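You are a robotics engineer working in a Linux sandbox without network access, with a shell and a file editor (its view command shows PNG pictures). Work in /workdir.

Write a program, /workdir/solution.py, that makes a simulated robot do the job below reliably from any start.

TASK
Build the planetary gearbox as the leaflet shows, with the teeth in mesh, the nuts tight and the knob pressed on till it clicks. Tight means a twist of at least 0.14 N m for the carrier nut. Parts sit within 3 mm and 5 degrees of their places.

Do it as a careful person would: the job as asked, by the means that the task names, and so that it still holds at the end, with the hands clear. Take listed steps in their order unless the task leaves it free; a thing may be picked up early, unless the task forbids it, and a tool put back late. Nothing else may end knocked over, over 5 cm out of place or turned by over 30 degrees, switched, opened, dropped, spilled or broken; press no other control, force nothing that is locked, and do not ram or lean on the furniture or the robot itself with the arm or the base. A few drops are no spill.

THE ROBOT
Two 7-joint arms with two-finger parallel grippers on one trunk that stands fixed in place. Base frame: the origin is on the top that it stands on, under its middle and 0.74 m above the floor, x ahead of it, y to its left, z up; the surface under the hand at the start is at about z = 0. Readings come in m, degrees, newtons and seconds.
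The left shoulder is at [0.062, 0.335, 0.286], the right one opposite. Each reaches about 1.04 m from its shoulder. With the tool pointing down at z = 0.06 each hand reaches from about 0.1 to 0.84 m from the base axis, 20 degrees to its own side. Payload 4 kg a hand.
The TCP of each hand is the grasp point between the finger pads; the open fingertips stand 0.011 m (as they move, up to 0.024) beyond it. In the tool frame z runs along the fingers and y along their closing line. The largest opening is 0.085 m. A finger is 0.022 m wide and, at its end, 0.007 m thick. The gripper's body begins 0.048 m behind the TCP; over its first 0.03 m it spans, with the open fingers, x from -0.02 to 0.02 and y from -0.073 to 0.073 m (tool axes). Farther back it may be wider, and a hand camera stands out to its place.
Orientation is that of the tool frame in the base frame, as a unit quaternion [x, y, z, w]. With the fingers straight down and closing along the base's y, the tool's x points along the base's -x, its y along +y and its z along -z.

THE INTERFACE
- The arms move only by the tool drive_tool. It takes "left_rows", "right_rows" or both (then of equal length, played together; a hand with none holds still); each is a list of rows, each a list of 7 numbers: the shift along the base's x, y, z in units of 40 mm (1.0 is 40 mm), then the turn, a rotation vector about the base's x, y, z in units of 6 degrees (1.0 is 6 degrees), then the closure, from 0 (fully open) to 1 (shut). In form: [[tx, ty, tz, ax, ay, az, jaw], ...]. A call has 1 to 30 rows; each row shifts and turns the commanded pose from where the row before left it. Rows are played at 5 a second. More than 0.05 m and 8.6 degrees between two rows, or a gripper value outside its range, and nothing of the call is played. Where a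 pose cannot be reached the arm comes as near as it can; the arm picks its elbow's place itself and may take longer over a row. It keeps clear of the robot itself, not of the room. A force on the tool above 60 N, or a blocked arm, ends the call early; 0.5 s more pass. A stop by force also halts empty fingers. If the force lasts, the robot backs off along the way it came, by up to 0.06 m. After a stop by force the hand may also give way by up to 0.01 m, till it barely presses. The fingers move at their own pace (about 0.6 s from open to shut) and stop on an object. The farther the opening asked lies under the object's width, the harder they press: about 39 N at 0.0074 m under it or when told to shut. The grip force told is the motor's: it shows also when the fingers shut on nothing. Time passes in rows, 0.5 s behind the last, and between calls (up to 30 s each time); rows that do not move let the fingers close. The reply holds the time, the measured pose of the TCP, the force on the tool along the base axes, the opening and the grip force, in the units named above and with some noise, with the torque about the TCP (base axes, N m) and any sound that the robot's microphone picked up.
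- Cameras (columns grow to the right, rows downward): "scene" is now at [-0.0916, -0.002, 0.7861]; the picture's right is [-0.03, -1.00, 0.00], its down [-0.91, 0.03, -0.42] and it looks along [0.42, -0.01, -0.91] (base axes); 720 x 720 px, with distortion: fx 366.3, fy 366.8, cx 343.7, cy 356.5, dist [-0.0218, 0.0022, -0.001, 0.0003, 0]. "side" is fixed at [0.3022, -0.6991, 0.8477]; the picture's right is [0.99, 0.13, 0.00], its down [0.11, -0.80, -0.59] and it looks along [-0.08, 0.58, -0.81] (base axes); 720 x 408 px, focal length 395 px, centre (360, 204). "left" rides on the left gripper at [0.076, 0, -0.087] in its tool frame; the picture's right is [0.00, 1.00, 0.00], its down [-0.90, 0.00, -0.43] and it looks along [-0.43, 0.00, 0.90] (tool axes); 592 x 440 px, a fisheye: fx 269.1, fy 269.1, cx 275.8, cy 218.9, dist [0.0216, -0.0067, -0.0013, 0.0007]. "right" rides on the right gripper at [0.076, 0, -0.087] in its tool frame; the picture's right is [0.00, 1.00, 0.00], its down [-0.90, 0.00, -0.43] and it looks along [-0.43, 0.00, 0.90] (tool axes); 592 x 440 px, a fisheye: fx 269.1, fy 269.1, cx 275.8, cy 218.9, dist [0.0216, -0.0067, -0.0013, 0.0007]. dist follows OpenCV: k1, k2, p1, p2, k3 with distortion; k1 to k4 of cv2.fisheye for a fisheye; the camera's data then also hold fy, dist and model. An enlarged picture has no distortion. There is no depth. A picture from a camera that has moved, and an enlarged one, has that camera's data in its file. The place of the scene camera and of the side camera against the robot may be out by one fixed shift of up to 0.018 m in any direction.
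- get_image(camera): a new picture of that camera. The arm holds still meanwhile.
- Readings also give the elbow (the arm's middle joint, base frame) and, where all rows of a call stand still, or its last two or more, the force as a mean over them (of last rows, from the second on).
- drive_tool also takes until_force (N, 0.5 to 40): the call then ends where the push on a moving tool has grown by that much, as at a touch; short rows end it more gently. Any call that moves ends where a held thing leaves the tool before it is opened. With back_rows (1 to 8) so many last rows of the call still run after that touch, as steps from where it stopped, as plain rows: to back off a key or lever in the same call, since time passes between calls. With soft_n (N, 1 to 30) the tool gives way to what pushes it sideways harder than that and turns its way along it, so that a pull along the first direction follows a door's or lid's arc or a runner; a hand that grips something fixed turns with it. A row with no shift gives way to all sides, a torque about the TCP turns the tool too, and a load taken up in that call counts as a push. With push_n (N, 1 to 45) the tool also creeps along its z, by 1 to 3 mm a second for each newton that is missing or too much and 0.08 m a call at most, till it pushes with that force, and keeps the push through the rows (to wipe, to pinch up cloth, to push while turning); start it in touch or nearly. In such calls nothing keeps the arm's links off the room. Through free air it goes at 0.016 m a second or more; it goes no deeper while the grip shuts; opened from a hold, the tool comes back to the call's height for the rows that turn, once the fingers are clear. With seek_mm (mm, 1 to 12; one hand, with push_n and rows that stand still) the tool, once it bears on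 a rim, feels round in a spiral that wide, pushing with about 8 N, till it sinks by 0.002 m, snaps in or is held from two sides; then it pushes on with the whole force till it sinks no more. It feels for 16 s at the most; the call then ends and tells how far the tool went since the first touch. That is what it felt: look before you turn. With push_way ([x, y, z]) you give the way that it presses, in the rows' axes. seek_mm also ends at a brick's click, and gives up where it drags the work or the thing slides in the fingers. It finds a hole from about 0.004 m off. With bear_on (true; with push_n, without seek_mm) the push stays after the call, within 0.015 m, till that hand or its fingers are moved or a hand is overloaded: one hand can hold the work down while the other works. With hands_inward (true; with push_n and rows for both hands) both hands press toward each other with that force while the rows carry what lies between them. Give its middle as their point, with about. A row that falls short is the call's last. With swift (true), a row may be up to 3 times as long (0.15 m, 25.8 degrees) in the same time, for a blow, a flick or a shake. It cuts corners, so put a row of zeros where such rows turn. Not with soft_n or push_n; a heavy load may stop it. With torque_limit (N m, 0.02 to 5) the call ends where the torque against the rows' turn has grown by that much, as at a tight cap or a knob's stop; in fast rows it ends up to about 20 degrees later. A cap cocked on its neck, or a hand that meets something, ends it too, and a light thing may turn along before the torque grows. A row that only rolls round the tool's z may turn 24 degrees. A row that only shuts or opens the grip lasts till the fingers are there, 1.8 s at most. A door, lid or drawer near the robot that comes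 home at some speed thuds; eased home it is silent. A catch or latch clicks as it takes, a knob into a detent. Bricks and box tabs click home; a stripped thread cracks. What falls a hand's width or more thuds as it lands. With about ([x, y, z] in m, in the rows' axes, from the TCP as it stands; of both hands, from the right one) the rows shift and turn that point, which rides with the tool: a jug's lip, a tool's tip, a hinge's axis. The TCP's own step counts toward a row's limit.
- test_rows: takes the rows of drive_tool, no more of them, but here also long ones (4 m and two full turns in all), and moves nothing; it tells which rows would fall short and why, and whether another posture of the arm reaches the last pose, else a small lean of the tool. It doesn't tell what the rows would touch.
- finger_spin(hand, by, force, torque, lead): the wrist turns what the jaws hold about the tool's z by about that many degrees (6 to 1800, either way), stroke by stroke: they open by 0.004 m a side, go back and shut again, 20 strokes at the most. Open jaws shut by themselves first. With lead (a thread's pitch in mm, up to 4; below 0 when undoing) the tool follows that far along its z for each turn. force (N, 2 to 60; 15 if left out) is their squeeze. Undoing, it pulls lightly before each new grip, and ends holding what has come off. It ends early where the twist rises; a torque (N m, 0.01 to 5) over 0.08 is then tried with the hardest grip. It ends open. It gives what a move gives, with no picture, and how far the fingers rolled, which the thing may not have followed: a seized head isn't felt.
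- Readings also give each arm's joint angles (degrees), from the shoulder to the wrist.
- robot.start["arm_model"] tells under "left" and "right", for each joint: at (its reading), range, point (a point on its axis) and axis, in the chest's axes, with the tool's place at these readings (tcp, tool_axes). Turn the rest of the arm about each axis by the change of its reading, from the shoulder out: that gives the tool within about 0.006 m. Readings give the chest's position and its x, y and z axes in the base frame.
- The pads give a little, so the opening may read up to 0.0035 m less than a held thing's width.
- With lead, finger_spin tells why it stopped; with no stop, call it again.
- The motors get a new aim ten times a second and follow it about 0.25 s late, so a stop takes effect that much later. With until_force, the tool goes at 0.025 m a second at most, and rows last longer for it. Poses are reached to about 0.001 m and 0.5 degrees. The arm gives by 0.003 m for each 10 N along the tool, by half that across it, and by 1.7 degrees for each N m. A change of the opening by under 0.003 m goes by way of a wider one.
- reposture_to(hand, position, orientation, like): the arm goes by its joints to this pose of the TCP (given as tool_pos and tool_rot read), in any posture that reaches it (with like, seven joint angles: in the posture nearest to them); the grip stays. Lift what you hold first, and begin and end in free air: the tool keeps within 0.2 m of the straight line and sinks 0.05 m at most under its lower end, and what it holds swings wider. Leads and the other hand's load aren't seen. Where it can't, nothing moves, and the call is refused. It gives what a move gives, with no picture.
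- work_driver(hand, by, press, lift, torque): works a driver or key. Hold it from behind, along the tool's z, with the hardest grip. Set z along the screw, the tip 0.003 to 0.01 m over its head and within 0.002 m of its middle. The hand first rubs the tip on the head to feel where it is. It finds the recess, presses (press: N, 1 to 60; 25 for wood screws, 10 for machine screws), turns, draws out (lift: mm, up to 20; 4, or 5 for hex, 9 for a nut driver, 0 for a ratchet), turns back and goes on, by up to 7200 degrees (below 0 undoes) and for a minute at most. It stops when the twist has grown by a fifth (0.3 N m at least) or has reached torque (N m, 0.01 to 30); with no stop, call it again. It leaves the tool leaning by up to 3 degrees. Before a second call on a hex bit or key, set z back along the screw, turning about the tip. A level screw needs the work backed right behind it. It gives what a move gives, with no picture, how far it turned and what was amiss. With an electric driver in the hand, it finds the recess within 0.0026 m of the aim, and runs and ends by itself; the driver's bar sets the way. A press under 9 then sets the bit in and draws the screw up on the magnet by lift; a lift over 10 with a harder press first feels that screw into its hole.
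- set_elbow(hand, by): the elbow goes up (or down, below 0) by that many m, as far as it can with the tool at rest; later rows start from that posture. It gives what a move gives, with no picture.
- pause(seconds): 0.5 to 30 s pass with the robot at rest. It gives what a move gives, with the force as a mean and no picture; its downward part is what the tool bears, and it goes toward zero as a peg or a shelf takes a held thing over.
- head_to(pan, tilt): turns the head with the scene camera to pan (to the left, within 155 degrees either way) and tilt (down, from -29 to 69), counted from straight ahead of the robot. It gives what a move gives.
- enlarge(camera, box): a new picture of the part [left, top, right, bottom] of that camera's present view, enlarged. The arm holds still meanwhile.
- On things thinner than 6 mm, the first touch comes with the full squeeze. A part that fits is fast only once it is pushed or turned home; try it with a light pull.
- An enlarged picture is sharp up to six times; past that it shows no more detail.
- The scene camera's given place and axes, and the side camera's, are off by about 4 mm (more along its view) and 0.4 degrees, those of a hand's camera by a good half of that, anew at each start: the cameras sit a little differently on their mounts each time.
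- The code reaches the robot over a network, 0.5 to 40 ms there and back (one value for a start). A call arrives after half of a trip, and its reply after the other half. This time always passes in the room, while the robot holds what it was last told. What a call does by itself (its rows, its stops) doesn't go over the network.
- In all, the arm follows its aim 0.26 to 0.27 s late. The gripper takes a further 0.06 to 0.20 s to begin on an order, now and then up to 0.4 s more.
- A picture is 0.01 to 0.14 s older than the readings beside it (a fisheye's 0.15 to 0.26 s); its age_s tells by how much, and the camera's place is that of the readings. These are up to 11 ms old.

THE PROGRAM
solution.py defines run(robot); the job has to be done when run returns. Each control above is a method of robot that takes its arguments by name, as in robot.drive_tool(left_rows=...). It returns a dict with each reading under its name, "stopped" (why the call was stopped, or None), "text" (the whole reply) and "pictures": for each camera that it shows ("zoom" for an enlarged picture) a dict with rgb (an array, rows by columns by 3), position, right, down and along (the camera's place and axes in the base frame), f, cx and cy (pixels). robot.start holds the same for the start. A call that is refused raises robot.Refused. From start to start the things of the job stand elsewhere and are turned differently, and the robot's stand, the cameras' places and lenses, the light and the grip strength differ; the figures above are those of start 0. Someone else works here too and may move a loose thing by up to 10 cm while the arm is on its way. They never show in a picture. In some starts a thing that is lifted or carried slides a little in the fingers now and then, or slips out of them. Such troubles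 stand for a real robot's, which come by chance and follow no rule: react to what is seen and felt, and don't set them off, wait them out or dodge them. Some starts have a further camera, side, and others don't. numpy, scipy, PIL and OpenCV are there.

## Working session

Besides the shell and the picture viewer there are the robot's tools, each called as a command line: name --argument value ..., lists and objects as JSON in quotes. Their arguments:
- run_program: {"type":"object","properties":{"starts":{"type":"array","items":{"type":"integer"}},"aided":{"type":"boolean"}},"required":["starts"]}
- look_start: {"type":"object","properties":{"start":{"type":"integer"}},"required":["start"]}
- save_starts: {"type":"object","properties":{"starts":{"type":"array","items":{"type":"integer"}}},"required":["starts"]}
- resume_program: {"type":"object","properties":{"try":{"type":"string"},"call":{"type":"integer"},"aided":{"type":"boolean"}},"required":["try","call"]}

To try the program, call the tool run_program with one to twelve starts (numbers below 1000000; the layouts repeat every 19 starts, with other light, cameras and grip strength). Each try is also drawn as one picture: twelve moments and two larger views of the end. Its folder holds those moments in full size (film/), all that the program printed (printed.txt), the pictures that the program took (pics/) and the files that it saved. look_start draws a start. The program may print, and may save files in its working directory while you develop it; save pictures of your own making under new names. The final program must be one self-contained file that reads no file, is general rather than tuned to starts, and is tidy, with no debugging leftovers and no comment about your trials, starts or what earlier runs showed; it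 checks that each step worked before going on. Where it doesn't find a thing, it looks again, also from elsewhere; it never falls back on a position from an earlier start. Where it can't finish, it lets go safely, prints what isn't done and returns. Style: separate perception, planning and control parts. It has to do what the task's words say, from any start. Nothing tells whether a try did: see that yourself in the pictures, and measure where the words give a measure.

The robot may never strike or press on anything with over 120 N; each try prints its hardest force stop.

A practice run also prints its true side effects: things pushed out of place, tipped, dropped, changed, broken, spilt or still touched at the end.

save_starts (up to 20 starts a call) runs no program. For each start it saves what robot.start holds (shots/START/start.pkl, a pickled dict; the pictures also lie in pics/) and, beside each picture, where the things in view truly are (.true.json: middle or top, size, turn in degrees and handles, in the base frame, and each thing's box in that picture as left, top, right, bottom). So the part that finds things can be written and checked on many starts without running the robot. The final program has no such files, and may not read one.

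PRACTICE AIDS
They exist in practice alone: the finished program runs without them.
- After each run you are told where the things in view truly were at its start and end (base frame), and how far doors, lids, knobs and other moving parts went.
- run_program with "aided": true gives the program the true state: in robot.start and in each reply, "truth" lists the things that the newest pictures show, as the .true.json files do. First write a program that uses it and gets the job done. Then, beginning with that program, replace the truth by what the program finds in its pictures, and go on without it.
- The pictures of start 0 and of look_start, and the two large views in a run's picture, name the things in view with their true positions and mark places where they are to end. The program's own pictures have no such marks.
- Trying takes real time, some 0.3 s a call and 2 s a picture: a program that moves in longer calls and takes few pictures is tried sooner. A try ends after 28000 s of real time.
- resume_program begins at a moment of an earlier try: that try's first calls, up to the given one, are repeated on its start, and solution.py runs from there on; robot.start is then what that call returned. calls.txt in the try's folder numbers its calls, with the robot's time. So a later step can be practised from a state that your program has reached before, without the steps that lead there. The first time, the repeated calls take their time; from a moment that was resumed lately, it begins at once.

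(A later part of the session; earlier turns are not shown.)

View /workdir/pics/scenes_0.png

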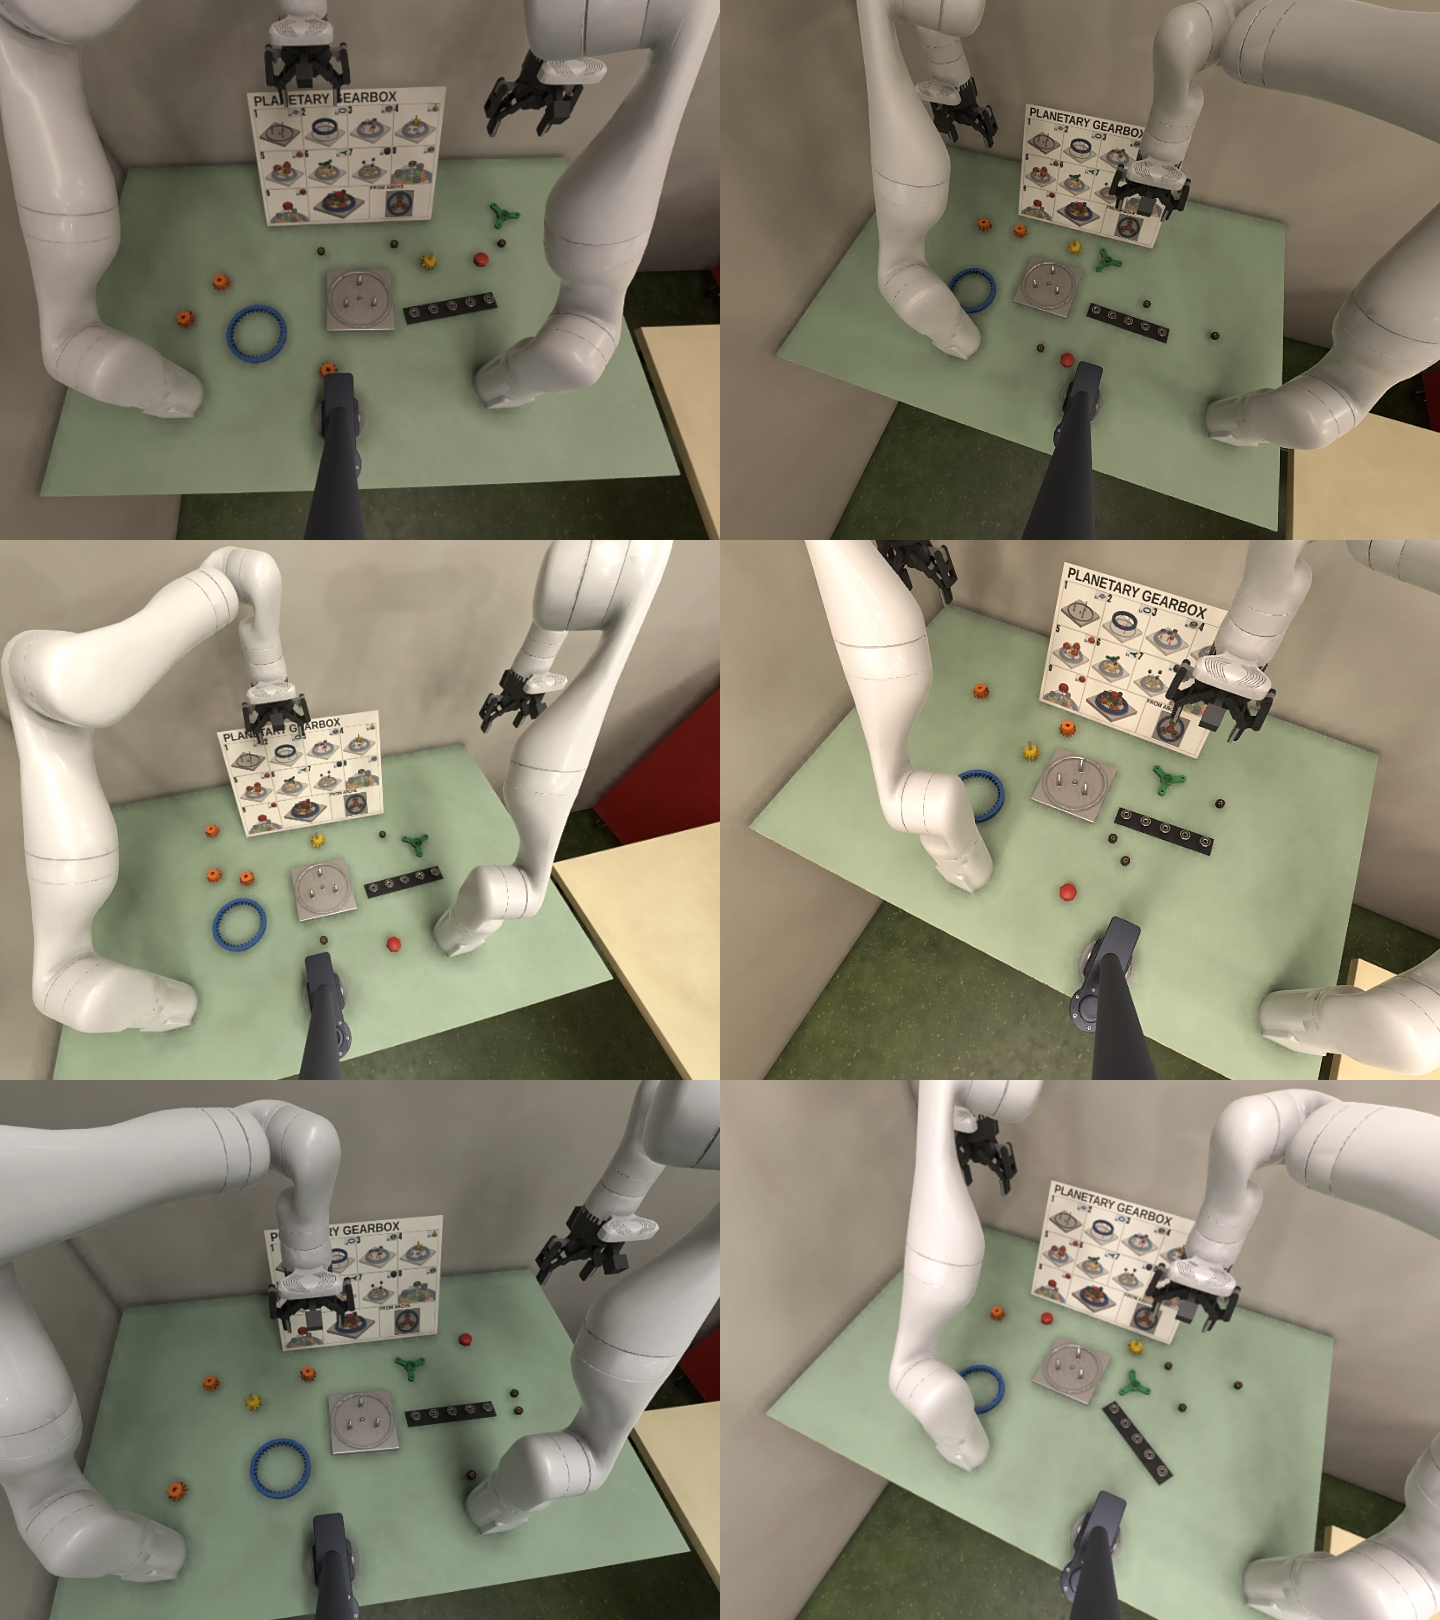

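View /workdir/pics/scenes_6.png

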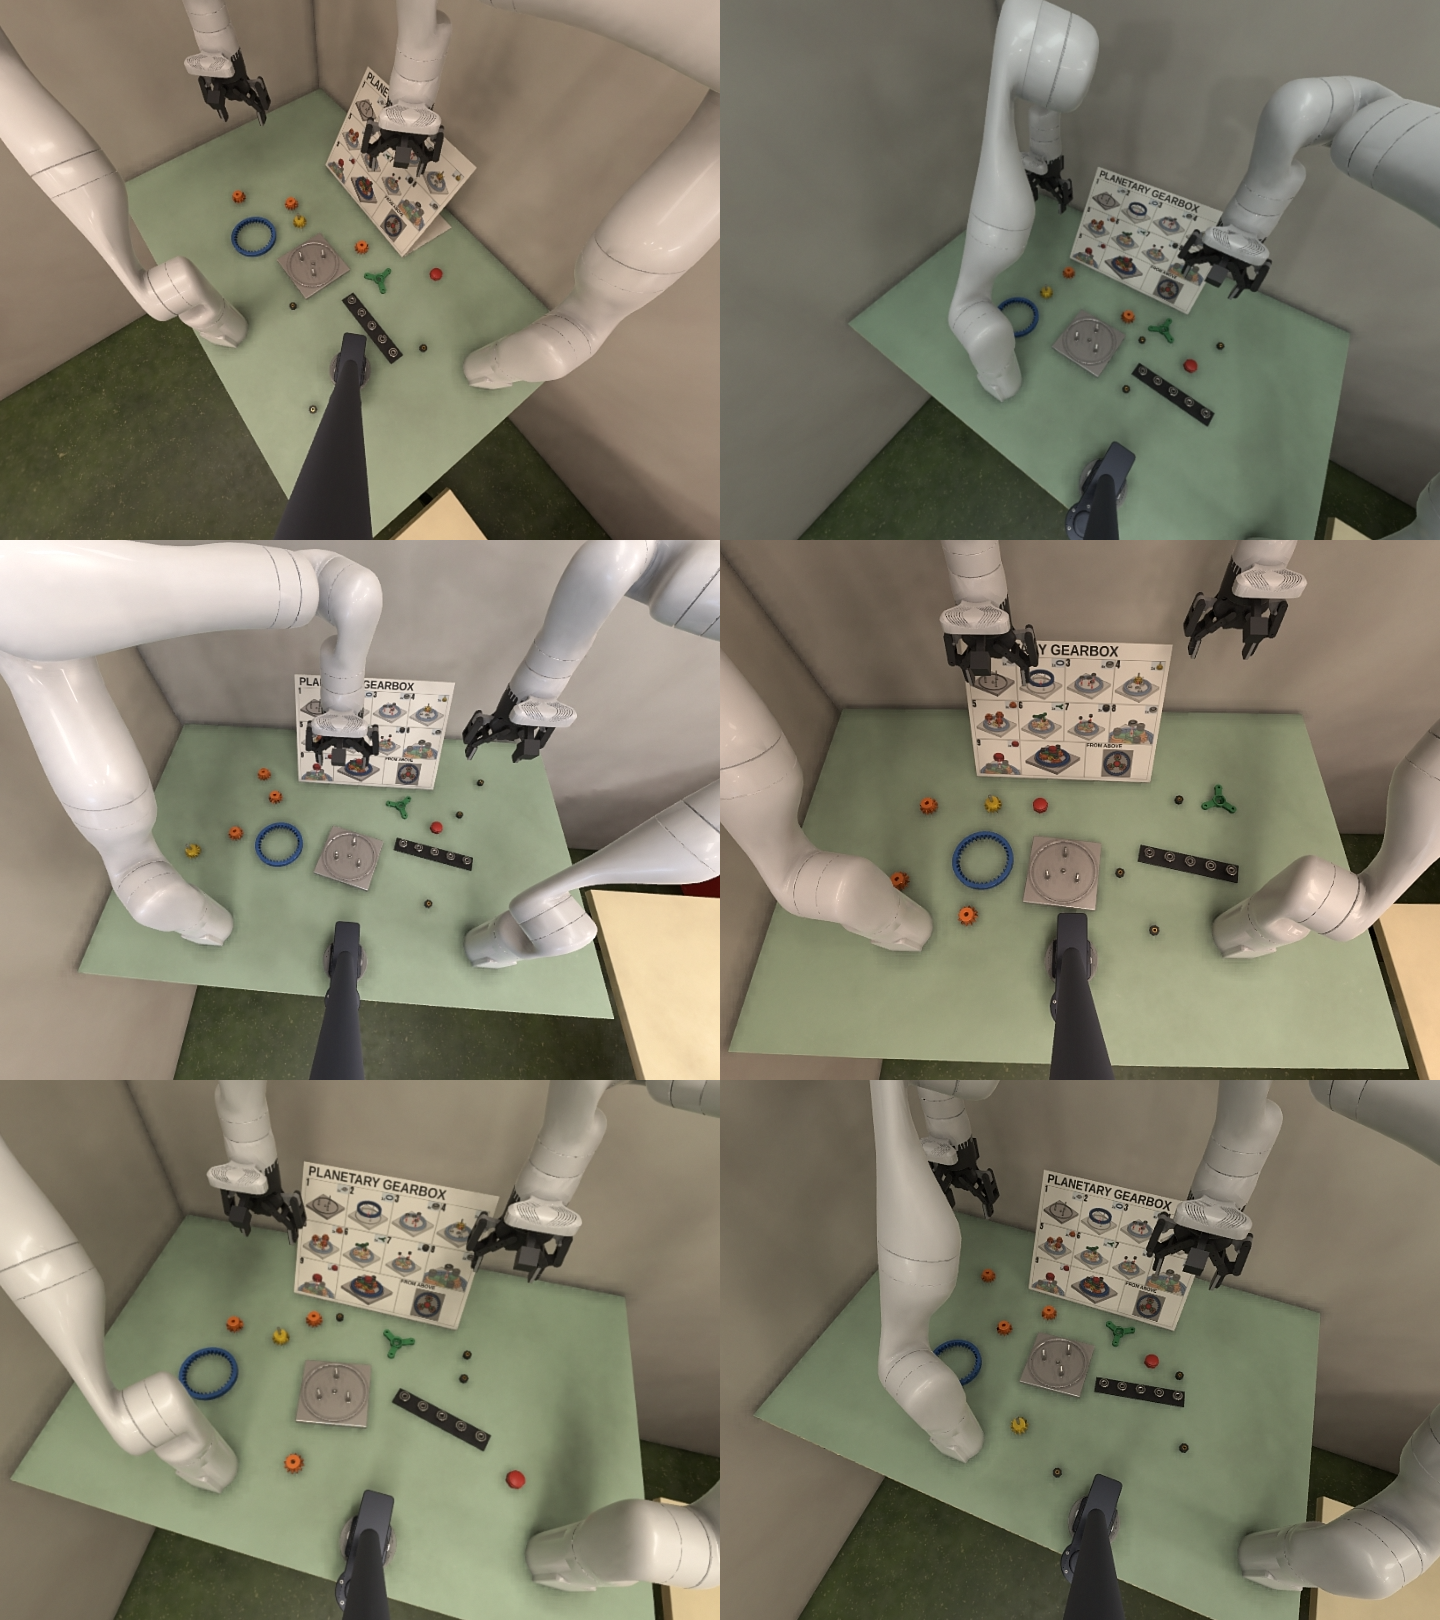

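View /workdir/pics/scenes_12.png

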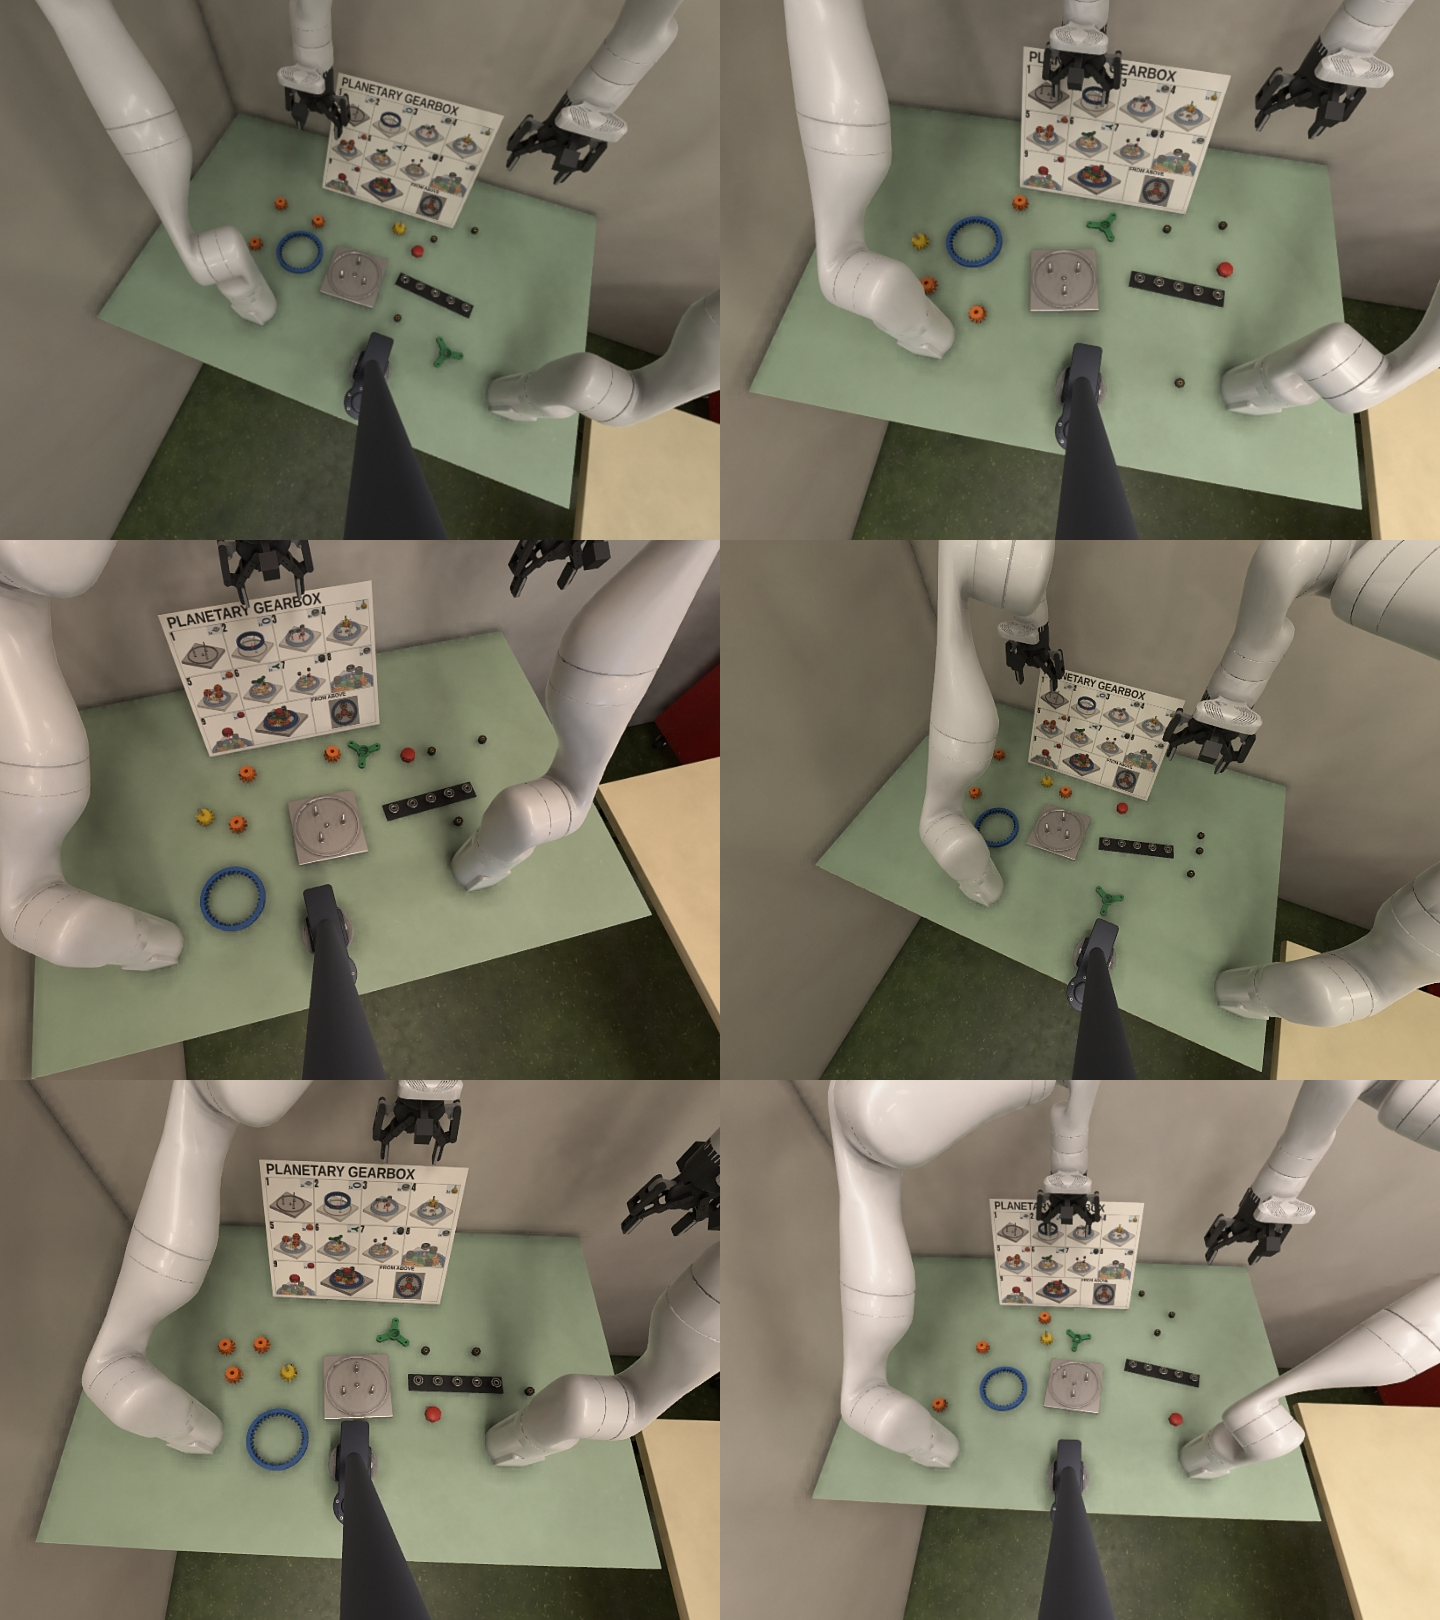

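```bash
cd /workdir; python3 -c "
import json,pickle,glob
for i in range(19):
    T={}
    for f in glob.glob(f'shots/{i}/pics/*.true.json'):
        for t in json.load(open(f))['things']:
            T[(t['name'],tuple(t['centre']))]=t
    s=pickle.load(open(f'shots/{i}/start.pkl','rb'))
    print('---',i,len(T),s['left_tool_pos'],s['right_tool_pos'],s['chest position'],s['head pan, tilt'], list(s['pictures']))
    names=sorted(set(k[0] for k in T))
    for n in names:
        L=[t for k,t in T.items() if k[0]==n]
        print('  ',n,L[0]['size'],' '.join('(%.2f,%.2f,%.3f;%d)'%(*t['centre'],t['yaw']) for t in L))
" | head -190
```

```text
--- 0 16 [0.5419, 0.0386, 0.3136] [0.4713, -0.3425, 0.2973] [-0.0, 0.0001, 0.2857] [-1.7, 65.3] ['scene', 'right', 'left', 'side']
   ball bearing [0.022, 0.022, 0.007] (0.23,-0.17,0.016;-81) (0.23,-0.22,0.016;-81) (0.24,-0.26,0.016;-81) (0.25,-0.30,0.016;-81) (0.25,-0.35,0.016;-81)
   carrier nut [0.02, 0.02, 0.014] (0.40,0.04,0.007;179) (0.41,-0.41,0.007;-98) (0.41,-0.14,0.007;40)
   drive knob [0.036, 0.036, 0.018] (0.36,-0.35,0.009;-5)
   gearbox base [0.152, 0.152, 0.06] (0.26,-0.05,0.030;-91)
   planet carrier [0.079, 0.071, 0.011] (0.49,-0.44,0.006;179)
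   planet gear [0.041, 0.041, 0.022] (0.23,0.34,0.011;-177) (0.32,0.27,0.011;-137) (0.10,0.02,0.011;125)
   ring gear [0.132, 0.132, 0.015] (0.19,0.18,0.008;-95)
   sun gear [0.041, 0.041, 0.048] (0.36,-0.22,0.024;-119)
--- 1 16 [0.4773, 0.4245, 0.2507] [0.3758, -0.0145, 0.2629] [-0.0001, 0.0003, 0.2857] [17.1, 64.9] ['scene', 'right', 'left', 'side']
   ball bearing [0.022, 0.022, 0.007] (0.24,0.03,0.016;-93) (0.23,-0.02,0.016;-93) (0.23,-0.06,0.016;-93) (0.23,-0.11,0.016;-93) (0.23,-0.15,0.016;-93)
   carrier nut [0.02, 0.02, 0.014] (0.10,0.13,0.007;-4) (0.29,-0.10,0.007;153) (0.26,-0.28,0.007;-13)
   drive knob [0.036, 0.036, 0.018] (0.09,0.06,0.009;72)
   gearbox base [0.152, 0.152, 0.06] (0.27,0.17,0.030;-91)
   planet carrier [0.079, 0.071, 0.011] (0.40,0.03,0.006;-176)
   planet gear [0.041, 0.041, 0.022] (0.20,0.54,0.011;-22) (0.42,0.31,0.011;47) (0.41,0.42,0.011;88)
   ring gear [0.132, 0.132, 0.015] (0.20,0.36,0.008;-177)
   sun gear [0.041, 0.041, 0.048] (0.41,0.14,0.024;-67)
--- 2 16 [0.543, -0.0181, 0.2846] [0.4825, -0.5775, 0.2575] [0.0, 0.0001, 0.2859] [-13.0, 57.7] ['scene', 'right', 'left', 'side']
   ball bearing [0.022, 0.022, 0.007] (0.22,-0.17,0.016;-88) (0.22,-0.22,0.016;-88) (0.23,-0.26,0.016;-88) (0.23,-0.31,0.016;-88) (0.23,-0.35,0.016;-88)
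   carrier nut [0.02, 0.02, 0.014] (0.12,-0.02,0.007;59) (0.19,-0.46,0.007;-87) (0.38,-0.25,0.007;69)
   drive knob [0.036, 0.036, 0.018] (0.07,-0.18,0.009;-170)
   gearbox base [0.152, 0.152, 0.06] (0.26,-0.04,0.030;-91)
   planet carrier [0.079, 0.071, 0.011] (0.34,-0.35,0.006;-158)
   planet gear [0.041, 0.041, 0.022] (0.33,0.15,0.011;167) (0.36,0.24,0.011;130) (0.51,0.24,0.011;-28)
   ring gear [0.132, 0.132, 0.015] (0.21,0.18,0.008;-168)
   sun gear [0.041, 0.041, 0.048] (0.41,-0.06,0.024;45)
--- 3 16 [0.4421, 0.5947, 0.2873] [0.3757, 0.017, 0.2802] [-0.0001, -0.0, 0.2857] [25.5, 65.9] ['scene', 'right', 'left', 'side']
   ball bearing [0.022, 0.022, 0.007] (0.31,0.09,0.016;-86) (0.31,0.04,0.016;-86) (0.32,-0.00,0.016;-86) (0.32,-0.05,0.016;-86) (0.33,-0.09,0.016;-86)
   carrier nut [0.02, 0.02, 0.014] (0.21,0.05,0.007;-48) (0.43,-0.09,0.007;-160) (0.25,0.09,0.007;-2)
   drive knob [0.036, 0.036, 0.018] (0.10,0.13,0.009;-13)
   gearbox base [0.152, 0.152, 0.06] (0.34,0.22,0.030;-88)
   planet carrier [0.079, 0.071, 0.011] (0.43,0.04,0.006;90)
   planet gear [0.041, 0.041, 0.022] (0.48,0.56,0.011;-57) (0.18,0.56,0.011;-5) (0.47,0.30,0.011;140)
   ring gear [0.132, 0.132, 0.015] (0.21,0.41,0.008;-26)
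   sun gear [0.041, 0.041, 0.048] (0.37,0.35,0.024;-164)
--- 4 16 [0.376, -0.0142, 0.2743] [0.4261, -0.5215, 0.2816] [0.0, 0.0, 0.2859] [-7.4, 58.0] ['scene', 'right', 'left', 'side']
   ball bearing [0.022, 0.022, 0.007] (0.28,-0.23,0.016;-90) (0.28,-0.27,0.016;-90) (0.28,-0.32,0.016;-90) (0.28,-0.36,0.016;-90) (0.28,-0.40,0.016;-90)
   carrier nut [0.02, 0.02, 0.014] (0.32,-0.48,0.007;110) (0.13,-0.32,0.007;-178) (0.27,-0.48,0.007;-72)
   drive knob [0.036, 0.036, 0.018] (0.49,-0.42,0.009;-152)
   gearbox base [0.152, 0.152, 0.06] (0.29,-0.10,0.030;-92)
   planet carrier [0.079, 0.071, 0.011] (0.43,-0.26,0.006;-159)
   planet gear [0.041, 0.041, 0.022] (0.44,0.26,0.011;18) (0.18,0.31,0.011;-53) (0.44,0.01,0.011;-174)
   ring gear [0.132, 0.132, 0.015] (0.20,0.09,0.008;-145)
   sun gear [0.041, 0.041, 0.048] (0.38,0.15,0.024;-140)
--- 5 16 [0.507, 0.4837, 0.3349] [0.3762, 0.0054, 0.28] [-0.0002, -0.0001, 0.2858] [24.6, 59.7] ['scene', 'right', 'left', 'side']
   ball bearing [0.022, 0.022, 0.007] (0.28,0.07,0.016;-123) (0.26,0.03,0.016;-123) (0.23,-0.01,0.016;-123) (0.21,-0.04,0.016;-123) (0.19,-0.08,0.016;-123)
   carrier nut [0.02, 0.02, 0.014] (0.47,-0.19,0.007;79) (0.46,-0.02,0.007;83) (0.36,-0.08,0.007;-156)
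   drive knob [0.036, 0.036, 0.018] (0.47,0.33,0.009;38)
   gearbox base [0.152, 0.152, 0.06] (0.35,0.20,0.030;-91)
   planet carrier [0.079, 0.071, 0.011] (0.38,0.05,0.006;-64)
   planet gear [0.041, 0.041, 0.022] (0.37,0.65,0.011;-52) (0.42,0.47,0.011;-44) (0.08,0.44,0.011;-66)
   ring gear [0.132, 0.132, 0.015] (0.20,0.39,0.008;174)
   sun gear [0.041, 0.041, 0.048] (0.48,0.08,0.024;23)
--- 6 16 [0.5094, 0.3402, 0.2723] [0.3748, -0.0327, 0.3105] [0.0, -0.0, 0.2857] [9.0, 69.0] ['scene', 'right', 'left', 'side']
   ball bearing [0.022, 0.022, 0.007] (0.19,0.02,0.016;-135) (0.16,-0.01,0.016;-135) (0.13,-0.04,0.016;-135) (0.10,-0.07,0.016;-135) (0.06,-0.10,0.016;-135)
   carrier nut [0.02, 0.02, 0.014] (0.15,0.18,0.007;76) (-0.10,0.07,0.007;-74) (0.09,-0.18,0.007;-20)
   drive knob [0.036, 0.036, 0.018] (0.31,-0.20,0.009;129)
   gearbox base [0.152, 0.152, 0.06] (0.28,0.15,0.030;-135)
   planet carrier [0.079, 0.071, 0.011] (0.28,-0.05,0.006;-127)
   planet gear [0.041, 0.041, 0.022] (0.48,0.43,0.011;-28) (0.48,0.26,0.011;-48) (0.36,0.02,0.011;-87)
   ring gear [0.132, 0.132, 0.015] (0.35,0.34,0.008;110)
   sun gear [0.041, 0.041, 0.048] (0.42,0.22,0.024;86)
--- 7 16 [0.4672, 0.4773, 0.2412] [0.3759, 0.0168, 0.319] [-0.0, 0.0002, 0.2857] [35.1, 54.6] ['scene', 'right', 'left', 'side']
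   ball bearing [0.022, 0.022, 0.007] (0.28,0.04,0.016;-94) (0.28,0.00,0.016;-94) (0.28,-0.04,0.016;-94) (0.28,-0.09,0.016;-94) (0.27,-0.13,0.016;-94)
   carrier nut [0.02, 0.02, 0.014] (0.37,0.09,0.007;-24) (0.22,0.06,0.007;-166) (0.48,-0.10,0.007;-175)
   drive knob [0.036, 0.036, 0.018] (0.38,-0.06,0.009;156)
   gearbox base [0.152, 0.152, 0.06] (0.28,0.21,0.030;-91)
   planet carrier [0.079, 0.071, 0.011] (0.45,0.05,0.006;-92)
   planet gear [0.041, 0.041, 0.022] (0.46,0.40,0.011;-13) (0.12,0.56,0.011;95) (0.42,0.16,0.011;44)
   ring gear [0.132, 0.132, 0.015] (0.23,0.43,0.008;-88)
   sun gear [0.041, 0.041, 0.048] (0.35,0.41,0.024;-65)
--- 8 16 [0.3745, 0.036, 0.2752] [0.3754, -0.2656, 0.3203] [0.0, 0.0, 0.2857] [4.7, 62.1] ['scene', 'right', 'left', 'side']
   ball bearing [0.022, 0.022, 0.007] (0.32,-0.14,0.016;-102) (0.31,-0.18,0.016;-102) (0.30,-0.22,0.016;-102) (0.29,-0.27,0.016;-102) (0.28,-0.31,0.016;-102)
   carrier nut [0.02, 0.02, 0.014] (0.16,-0.20,0.007;-122) (0.43,-0.31,0.007;-65) (0.56,-0.38,0.007;-96)
   drive knob [0.036, 0.036, 0.018] (0.38,-0.24,0.009;88)
   gearbox base [0.152, 0.152, 0.06] (0.27,0.01,0.030;-105)
   planet carrier [0.079, 0.071, 0.011] (0.45,-0.12,0.006;-11)
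   planet gear [0.041, 0.041, 0.022] (0.45,0.25,0.011;133) (0.32,0.34,0.011;11) (0.53,0.30,0.011;126)
   ring gear [0.132, 0.132, 0.015] (0.29,0.21,0.008;-65)
   sun gear [0.041, 0.041, 0.048] (0.25,0.44,0.024;-101)
--- 9 16 [0.4387, 0.1373, 0.2967] [0.4837, -0.248, 0.3213] [-0.0001, -0.0, 0.2857] [1.2, 65.4] ['scene', 'right', 'left', 'side']
   ball bearing [0.022, 0.022, 0.007] (0.23,-0.17,0.016;-102) (0.22,-0.21,0.016;-102) (0.21,-0.25,0.016;-102) (0.20,-0.30,0.016;-102) (0.19,-0.34,0.016;-102)
   carrier nut [0.02, 0.02, 0.014] (0.18,-0.10,0.007;-1) (0.37,-0.25,0.007;128) (0.06,-0.17,0.007;33)
   drive knob [0.036, 0.036, 0.018] (0.35,0.08,0.009;-132)
   gearbox base [0.152, 0.152, 0.06] (0.18,0.02,0.030;-96)
   planet carrier [0.079, 0.071, 0.011] (0.38,-0.34,0.006;-97)
   planet gear [0.041, 0.041, 0.022] (0.16,0.37,0.011;122) (0.34,0.34,0.011;-34) (0.09,0.21,0.011;-123)
   ring gear [0.132, 0.132, 0.015] (0.21,0.20,0.008;-86)
   sun gear [0.041, 0.041, 0.048] (0.35,0.19,0.024;-28)
--- 10 16 [0.4479, 0.3085, 0.2704] [0.4442, -0.1182, 0.2928] [-0.0, 0.0, 0.2858] [15.1, 61.1] ['scene', 'right', 'left', 'side']
   ball bearing [0.022, 0.022, 0.007] (0.31,-0.01,0.016;-107) (0.30,-0.05,0.016;-107) (0.28,-0.09,0.016;-107) (0.27,-0.14,0.016;-107) (0.26,-0.18,0.016;-107)
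   carrier nut [0.02, 0.02, 0.014] (0.48,0.18,0.007;117) (0.39,-0.13,0.007;4) (0.46,-0.13,0.007;-71)
   drive knob [0.036, 0.036, 0.018] (0.19,-0.26,0.009;56)
   gearbox base [0.152, 0.152, 0.06] (0.28,0.14,0.030;-81)
   planet carrier [0.079, 0.071, 0.011] (0.44,0.04,0.006;82)
   planet gear [0.041, 0.041, 0.022] (0.11,0.18,0.011;-142) (0.40,0.43,0.011;-161) (0.46,0.24,0.011;65)
   ring gear [0.132, 0.132, 0.015] (0.26,0.43,0.008;79)
   sun gear [0.041, 0.041, 0.048] (0.39,0.31,0.024;-7)
--- 11 16 [0.4658, 0.4672, 0.2792] [0.376, -0.0068, 0.3431] [0.0001, -0.0001, 0.2857] [21.6, 61.6] ['scene', 'right', 'left', 'side']
   ball bearing [0.022, 0.022, 0.007] (0.31,0.08,0.016;-79) (0.31,0.04,0.016;-79) (0.32,-0.01,0.016;-79) (0.33,-0.05,0.016;-79) (0.34,-0.09,0.016;-79)
   carrier nut [0.02, 0.02, 0.014] (0.07,0.10,0.007;1) (0.40,-0.09,0.007;-64) (0.22,-0.14,0.007;130)
   drive knob [0.036, 0.036, 0.018] (0.41,-0.01,0.009;65)
   gearbox base [0.152, 0.152, 0.06] (0.32,0.20,0.030;5)
   planet carrier [0.079, 0.071, 0.011] (0.46,0.09,0.006;93)
   planet gear [0.041, 0.041, 0.022] (0.37,0.38,0.011;-66) (0.52,0.50,0.011;-105) (0.46,0.29,0.011;-50)
   ring gear [0.132, 0.132, 0.015] (0.23,0.45,0.008;-151)
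   sun gear [0.041, 0.041, 0.048] (0.14,0.23,0.024;-90)
--- 12 16 [0.4527, 0.3012, 0.2495] [0.4285, -0.1669, 0.3183] [-0.0001, -0.0001, 0.2858] [20.4, 68.8] ['scene', 'right', 'left', 'side']
   ball bearing [0.022, 0.022, 0.007] (0.27,-0.01,0.016;-97) (0.26,-0.06,0.016;-97) (0.26,-0.10,0.016;-97) (0.25,-0.14,0.016;-97) (0.25,-0.19,0.016;-97)
   carrier nut [0.02, 0.02, 0.014] (0.50,-0.16,0.007;-43) (0.42,-0.05,0.007;105) (0.16,-0.03,0.007;58)
   drive knob [0.036, 0.036, 0.018] (0.37,-0.02,0.009;-172)
   gearbox base [0.152, 0.152, 0.06] (0.23,0.12,0.030;-88)
   planet carrier [0.079, 0.071, 0.011] (0.11,-0.18,0.006;-171)
   planet gear [0.041, 0.041, 0.022] (0.36,0.28,0.011;96) (0.38,0.41,0.011;-177) (0.23,0.42,0.011;73)
   ring gear [0.132, 0.132, 0.015] (0.25,0.29,0.008;-82)
   sun gear [0.041, 0.041, 0.048] (0.42,0.05,0.024;151)
--- 13 16 [0.5352, 0.0957, 0.2402] [0.4677, -0.277, 0.2932] [-0.0001, -0.0001, 0.2859] [10.2, 68.8] ['scene', 'right', 'left', 'side']
   ball bearing [0.022, 0.022, 0.007] (0.27,-0.09,0.016;-94) (0.27,-0.14,0.016;-94) (0.26,-0.18,0.016;-94) (0.26,-0.23,0.016;-94) (0.26,-0.27,0.016;-94)
   carrier nut [0.02, 0.02, 0.014] (0.41,-0.15,0.007;-154) (0.45,-0.28,0.007;-21) (0.05,-0.20,0.007;180)
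   drive knob [0.036, 0.036, 0.018] (0.33,-0.29,0.009;91)
   gearbox base [0.152, 0.152, 0.06] (0.24,0.07,0.030;101)
   planet carrier [0.079, 0.071, 0.011] (0.40,0.01,0.006;2)
   planet gear [0.041, 0.041, 0.022] (0.12,0.25,0.011;3) (0.17,0.38,0.011;-75) (0.42,0.22,0.011;-76)
   ring gear [0.132, 0.132, 0.015] (0.30,0.30,0.008;89)
   sun gear [0.041, 0.041, 0.048] (0.28,0.43,0.024;72)
--- 14 16 [0.5422, -0.037, 0.3214] [0.4595, -0.5059, 0.3188] [0.0, 0.0001, 0.2859] [-14.1, 68.8] ['scene', 'right', 'left', 'side']
   ball bearing [0.022, 0.022, 0.007] (0.23,-0.20,0.016;-87) (0.23,-0.25,0.016;-87) (0.23,-0.29,0.016;-87) (0.23,-0.34,0.016;-87) (0.24,-0.38,0.016;-87)
   carrier nut [0.02, 0.02, 0.014] (0.35,-0.34,0.007;-2) (0.17,-0.34,0.007;-20) (0.36,-0.47,0.007;-146)
   drive knob [0.036, 0.036, 0.018] (0.36,-0.28,0.009;-137)
   gearbox base [0.152, 0.152, 0.06] (0.23,-0.05,0.030;178)
   planet carrier [0.079, 0.071, 0.011] (0.40,-0.19,0.006;-171)
   planet gear [0.041, 0.041, 0.022] (0.28,0.14,0.011;165) (0.40,-0.10,0.011;-10) (0.40,0.10,0.011;20)
   ring gear [0.132, 0.132, 0.015] (0.12,0.17,0.008;-116)
   sun gear [0.041, 0.041, 0.048] (0.31,0.21,0.024;-78)
--- 15 16 [0.5285, 0.3733, 0.2978] [0.3734, -0.0465, 0.3415] [-0.0, 0.0, 0.2858] [22.3, 61.9] ['scene', 'right', 'left', 'side']
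   ball bearing [0.022, 0.022, 0.007] (0.31,0.07,0.016;-75) (0.32,0.03,0.016;-75) (0.33,-0.01,0.016;-75) (0.34,-0.05,0.016;-75) (0.36,-0.10,0.016;-75)
   carrier nut [0.02, 0.02, 0.014] (0.44,-0.18,0.007;16) (0.39,-0.18,0.007;106) (0.31,-0.17,0.007;-17)
   drive knob [0.036, 0.036, 0.018] (0.45,0.07,0.009;-176)
   gearbox base [0.152, 0.152, 0.06] (0.30,0.22,0.030;-88)
   planet carrier [0.079, 0.071, 0.011] (0.16,0.02,0.006;-29)
   planet gear [0.041, 0.041, 0.022] (0.32,0.52,0.011;42) (0.50,0.53,0.011;-126) (0.43,0.25,0.011;41)
   ring gear [0.132, 0.132, 0.015] (0.24,0.40,0.008;174)
   sun gear [0.041, 0.041, 0.048] (0.45,0.33,0.024;-98)
--- 16 16 [0.5367, -0.0855, 0.3019] [0.3964, -0.5152, 0.2891] [-0.0001, -0.0002, 0.2859] [2.2, 68.8] ['scene', 'right', 'left', 'side']
   ball bearing [0.022, 0.022, 0.007] (0.20,-0.14,0.016;-90) (0.20,-0.19,0.016;-90) (0.20,-0.23,0.016;-90) (0.20,-0.27,0.016;-90) (0.20,-0.32,0.016;-90)
   carrier nut [0.02, 0.02, 0.014] (0.28,-0.28,0.007;-46) (0.27,-0.16,0.007;-63) (0.18,-0.40,0.007;18)
   drive knob [0.036, 0.036, 0.018] (0.12,-0.17,0.009;26)
   gearbox base [0.152, 0.152, 0.06] (0.18,-0.00,0.030;-86)
   planet carrier [0.079, 0.071, 0.011] (0.33,-0.09,0.006;-98)
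   planet gear [0.041, 0.041, 0.022] (0.20,0.28,0.011;-169) (0.27,0.23,0.011;-167) (0.27,0.31,0.011;-118)
   ring gear [0.132, 0.132, 0.015] (0.05,0.16,0.008;179)
   sun gear [0.041, 0.041, 0.048] (0.21,0.15,0.024;75)
--- 17 16 [0.5428, 0.0231, 0.2812] [0.4287, -0.3342, 0.3175] [-0.0001, 0.0001, 0.2856] [2.4, 64.3] ['scene', 'right', 'left', 'side']
   ball bearing [0.022, 0.022, 0.007] (0.33,-0.18,0.016;-102) (0.32,-0.22,0.016;-102) (0.31,-0.26,0.016;-102) (0.30,-0.31,0.016;-102) (0.29,-0.35,0.016;-102)
   carrier nut [0.02, 0.02, 0.014] (0.59,-0.22,0.007;-69) (0.51,-0.31,0.007;-147) (0.44,-0.26,0.007;-119)
   drive knob [0.036, 0.036, 0.018] (0.17,-0.28,0.009;-177)
   gearbox base [0.152, 0.152, 0.06] (0.25,-0.01,0.030;84)
   planet carrier [0.079, 0.071, 0.011] (0.41,-0.02,0.006;-163)
   planet gear [0.041, 0.041, 0.022] (0.37,0.27,0.011;-10) (0.18,0.36,0.011;-157) (0.48,0.09,0.011;-130)
   ring gear [0.132, 0.132, 0.015] (0.24,0.19,0.008;-152)
   sun gear [0.041, 0.041, 0.048] (0.41,0.08,0.024;-79)
--- 18 16 [0.3747, -0.0348, 0.2772] [0.4993, -0.5491, 0.2711] [0.0001, -0.0003, 0.286] [2.3, 68.8] ['scene', 'right', 'left', 'side']
   ball bearing [0.022, 0.022, 0.007] (0.16,-0.20,0.016;-60) (0.18,-0.24,0.016;-60) (0.20,-0.28,0.016;-60) (0.22,-0.32,0.016;-60) (0.24,-0.36,0.016;-60)
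   carrier nut [0.02, 0.02, 0.014] (0.13,-0.14,0.007;46) (0.33,-0.26,0.007;-55) (0.46,-0.31,0.007;51)
   drive knob [0.036, 0.036, 0.018] (0.37,-0.35,0.009;159)
   gearbox base [0.152, 0.152, 0.06] (0.27,-0.04,0.030;-88)
   planet carrier [0.079, 0.071, 0.011] (0.40,-0.19,0.006;6)
   planet gear [0.041, 0.041, 0.022] (0.35,0.17,0.011;166) (0.18,0.33,0.011;-70) (0.41,0.03,0.011;2)
   ring gear [0.132, 0.132, 0.015] (0.23,0.17,0.008;-88)
   sun gear [0.041, 0.041, 0.048] (0.38,0.25,0.024;-15)
```

```bash
cd /workdir; cat > solution.py <<'EOF'
import numpy as np, cv2
def run(robot):
    def z(name, cam, box):
        r = robot.enlarge(camera=cam, box=box)
        p = r['pictures']['zoom']
        print(name, p['rgb'].shape, {k: v for k, v in p.items() if k != 'rgb'})
        print(r['text'])
    z('all', 'scene', [255,135,475,290])
    z('a', 'scene', [260,155,365,240])
    z('b', 'scene', [360,155,465,240])
    z('c', 'scene', [260,205,365,290])
    z('d', 'scene', [350,205,455,290])
    z('base', 'scene', [310,320,410,410])
    z('gears', 'scene', [205,300,315,380])
    z('rack', 'scene', [400,310,510,410])
    z('carrier', 'scene', [365,285,445,345])
    z('ring', 'scene', [235,375,320,460])
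EOF
```

```text
(no output)
```

run_program --starts '[16]' --aided true

```text
start 16: the program ran to its end; ended at 1 s after 10 calls; force stops 0; side effects: none; picture: runs/002_start16/film.png
truly, at the start (base frame, m): gearbox base middle [0.179, -0.004, 0.03], turned -86.0 degrees; ring gear middle [0.052, 0.163, 0.008], turned 179.0 degrees; ball bearing middle [0.195, -0.142, 0.016], turned -90.0 degrees; ball bearing middle [0.195, -0.186, 0.016], turned -90.0 degrees; ball bearing middle [0.196, -0.23, 0.016], turned -90.0 degrees; ball bearing middle [0.196, -0.274, 0.016], turned -90.0 degrees; ball bearing middle [0.196, -0.318, 0.016], turned -90.0 degrees; sun gear middle [0.206, 0.154, 0.024], turned 75.0 degrees; planet gear middle [0.195, 0.28, 0.011], turned -169.0 degrees; planet gear middle [0.274, 0.225, 0.011], turned -167.0 degrees; planet gear middle [0.266, 0.308, 0.011], turned -118.0 degrees; planet carrier middle [0.326, -0.091, 0.006], turned -98.0 degrees; carrier nut middle [0.276, -0.283, 0.007], turned -46.0 degrees; carrier nut middle [0.274, -0.163, 0.007], turned -63.0 degrees; carrier nut middle [0.181, -0.396, 0.007], turned 18.0 degrees; drive knob middle [0.12, -0.174, 0.009], turned 26.0 degrees
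truly, at the end (base frame, m): gearbox base middle [0.179, -0.004, 0.03], turned -86.0 degrees; ring gear middle [0.052, 0.163, 0.008], turned 179.0 degrees; ball bearing middle [0.195, -0.142, 0.016], turned -90.0 degrees; ball bearing middle [0.195, -0.186, 0.016], turned -90.0 degrees; ball bearing middle [0.196, -0.23, 0.016], turned -90.0 degrees; ball bearing middle [0.196, -0.274, 0.016], turned -90.0 degrees; ball bearing middle [0.196, -0.318, 0.016], turned -90.0 degrees; sun gear middle [0.206, 0.154, 0.024], turned 75.0 degrees; planet gear middle [0.195, 0.28, 0.011], turned -169.0 degrees; planet gear middle [0.274, 0.225, 0.011], turned -167.0 degrees; planet gear middle [0.266, 0.308, 0.011], turned -118.0 degrees; planet carrier middle [0.326, -0.091, 0.006], turned -98.0 degrees; carrier nut middle [0.276, -0.283, 0.007], turned -46.0 degrees; carrier nut middle [0.274, -0.163, 0.007], turned -63.0 degrees; carrier nut middle [0.181, -0.396, 0.007], turned 18.0 degrees; drive knob middle [0.12, -0.174, 0.009], turned 26.0 degrees
cy': 1445.9, 'age_s': 0.116}
6.81 times; it has an f, cx and cy of its own
b (720, 720, 3) {'position': array([-0.0971,  0.0024,  0.7821]), 'right': array([ 0.0384, -0.9993,  0.    ]), 'down': array([-0.9314, -0.0358, -0.3624]), 'along': array([ 0.3621,  0.0139, -0.932 ]), 'f': 2428.4, 'cx': -110.8, 'cy': 1444.7, 'age_s': 0.123}
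6.80 times; it has an f, cx and cy of its own
c (720, 720, 3) {'position': array([-0.0971,  0.0024,  0.7821]), 'right': array([ 0.0384, -0.9993,  0.    ]), 'down': array([-0.9314, -0.0358, -0.3624]), 'along': array([ 0.3621,  0.0139, -0.932 ]), 'f': 2438.5, 'cx': 573.9, 'cy': 1105.1, 'age_s': 0.127}
6.83 times; it has an f, cx and cy of its own
d (720, 720, 3) {'position': array([-0.0971,  0.0024,  0.7821]), 'right': array([ 0.0384, -0.9993,  0.    ]), 'down': array([-0.9314, -0.0358, -0.3624]), 'along': array([ 0.3621,  0.0139, -0.932 ]), 'f': 2438.5, 'cx': -43.3, 'cy': 1105.5, 'age_s': 0.133}
6.83 times; it has an f, cx and cy of its own
base (720, 720, 3) {'position': array([-0.0971,  0.0024,  0.7821]), 'right': array([ 0.0384, -0.9993,  0.    ]), 'down': array([-0.9314, -0.0358, -0.3624]), 'along': array([ 0.3621,  0.0139, -0.932 ]), 'f': 2569.3, 'cx': 242.4, 'cy': 298.5, 'age_s': 0.117}
7.19 times; it has an f, cx and cy of its own
gears (720, 720, 3) {'position': array([-0.0971,  0.0024,  0.7821]), 'right': array([ 0.0384, -0.9993,  0.    ]), 'down': array([-0.9314, -0.0358, -0.3624]), 'along': array([ 0.3621,  0.0139, -0.932 ]), 'f': 2325.9, 'cx': 906.8, 'cy': 467.4, 'age_s': 0.114}
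6.51 times; it has an f, cx and cy of its own
rack (720, 720, 3) {'position': array([-0.0971,  0.0024,  0.7821]), 'right': array([ 0.0384, -0.9993,  0.    ]), 'down': array([-0.9314, -0.0358, -0.3624]), 'along': array([ 0.3621,  0.0139, -0.932 ]), 'f': 2320.4, 'cx': -366.1, 'cy': 336.4, 'age_s': 0.13}
6.50 times; it has an f, cx and cy of its own
carrier (720, 720, 3) {'position': array([-0.0972,  0.0024,  0.7821]), 'right': array([ 0.0384, -0.9993,  0.    ]), 'down': array([-0.9314, -0.0358, -0.3624]), 'along': array([ 0.3621,  0.0139, -0.932 ]), 'f': 3206.7, 'cx': -191.3, 'cy': 732.1, 'age_s': 0.114}
8.98 times; it has an f, cx and cy of its own
ring (720, 720, 3) {'position': array([-0.0971,  0.0024,  0.7821]), 'right': array([ 0.0384, -0.9993,  0.    ]), 'down': array([-0.9314, -0.0358, -0.3624]), 'along': array([ 0.3621,  0.0139, -0.932 ]), 'f': 3005.5, 'cx': 919.2, 'cy': -154.9, 'age_s': 0.121}
8.42 times; it has an f, cx and cy of its own
```

```bash
cd /workdir; ls -R runs/002_start16; cat runs/002_start16/calls.txt; cd runs/002_start16/pics; python3 -c "
import cv2,glob,numpy as np
f=sorted(glob.glob('*zoom.png'));print(f)
i=[cv2.imread(x) for x in f]
cv2.imwrite('/workdir/pics/leaf.png',np.vstack([np.hstack(i[1:3]),np.hstack(i[3:5])]))
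cv2.imwrite('/workdir/pics/parts.png',np.vstack([np.hstack(i[5:7]),np.hstack(i[7:9])]))
"
```

```text
runs/002_start16:
calls.txt
film
film.png
pics
printed.txt
solution.py

runs/002_start16/film:
00_0s.png
01_0s.png
02_0s.png
03_0s.png
04_0s.png
05_0s.png
06_1s.png
07_1s.png
08_1s.png
09_1s.png
10_1s.png
11_1s.png

runs/002_start16/pics:
000_left.json
000_left.png
000_right.json
000_right.png
000_scene.json
000_scene.png
000_side.json
000_side.png
001_zoom.json
001_zoom.png
002_zoom.json
002_zoom.png
003_zoom.json
003_zoom.png
004_zoom.json
004_zoom.png
005_zoom.json
005_zoom.png
006_zoom.json
006_zoom.png
007_zoom.json
007_zoom.png
008_zoom.json
008_zoom.png
009_zoom.json
009_zoom.png
010_zoom.json
010_zoom.png
1 0.1 s enlarge
2 0.1 s enlarge
3 0.2 s enlarge
4 0.2 s enlarge
5 0.3 s enlarge
6 0.3 s enlarge
7 0.3 s enlarge
8 0.4 s enlarge
9 0.5 s enlarge
10 0.5 s enlarge
['001_zoom.png', '002_zoom.png', '003_zoom.png', '004_zoom.png', '005_zoom.png', '006_zoom.png', '007_zoom.png', '008_zoom.png', '009_zoom.png', '010_zoom.png']
```

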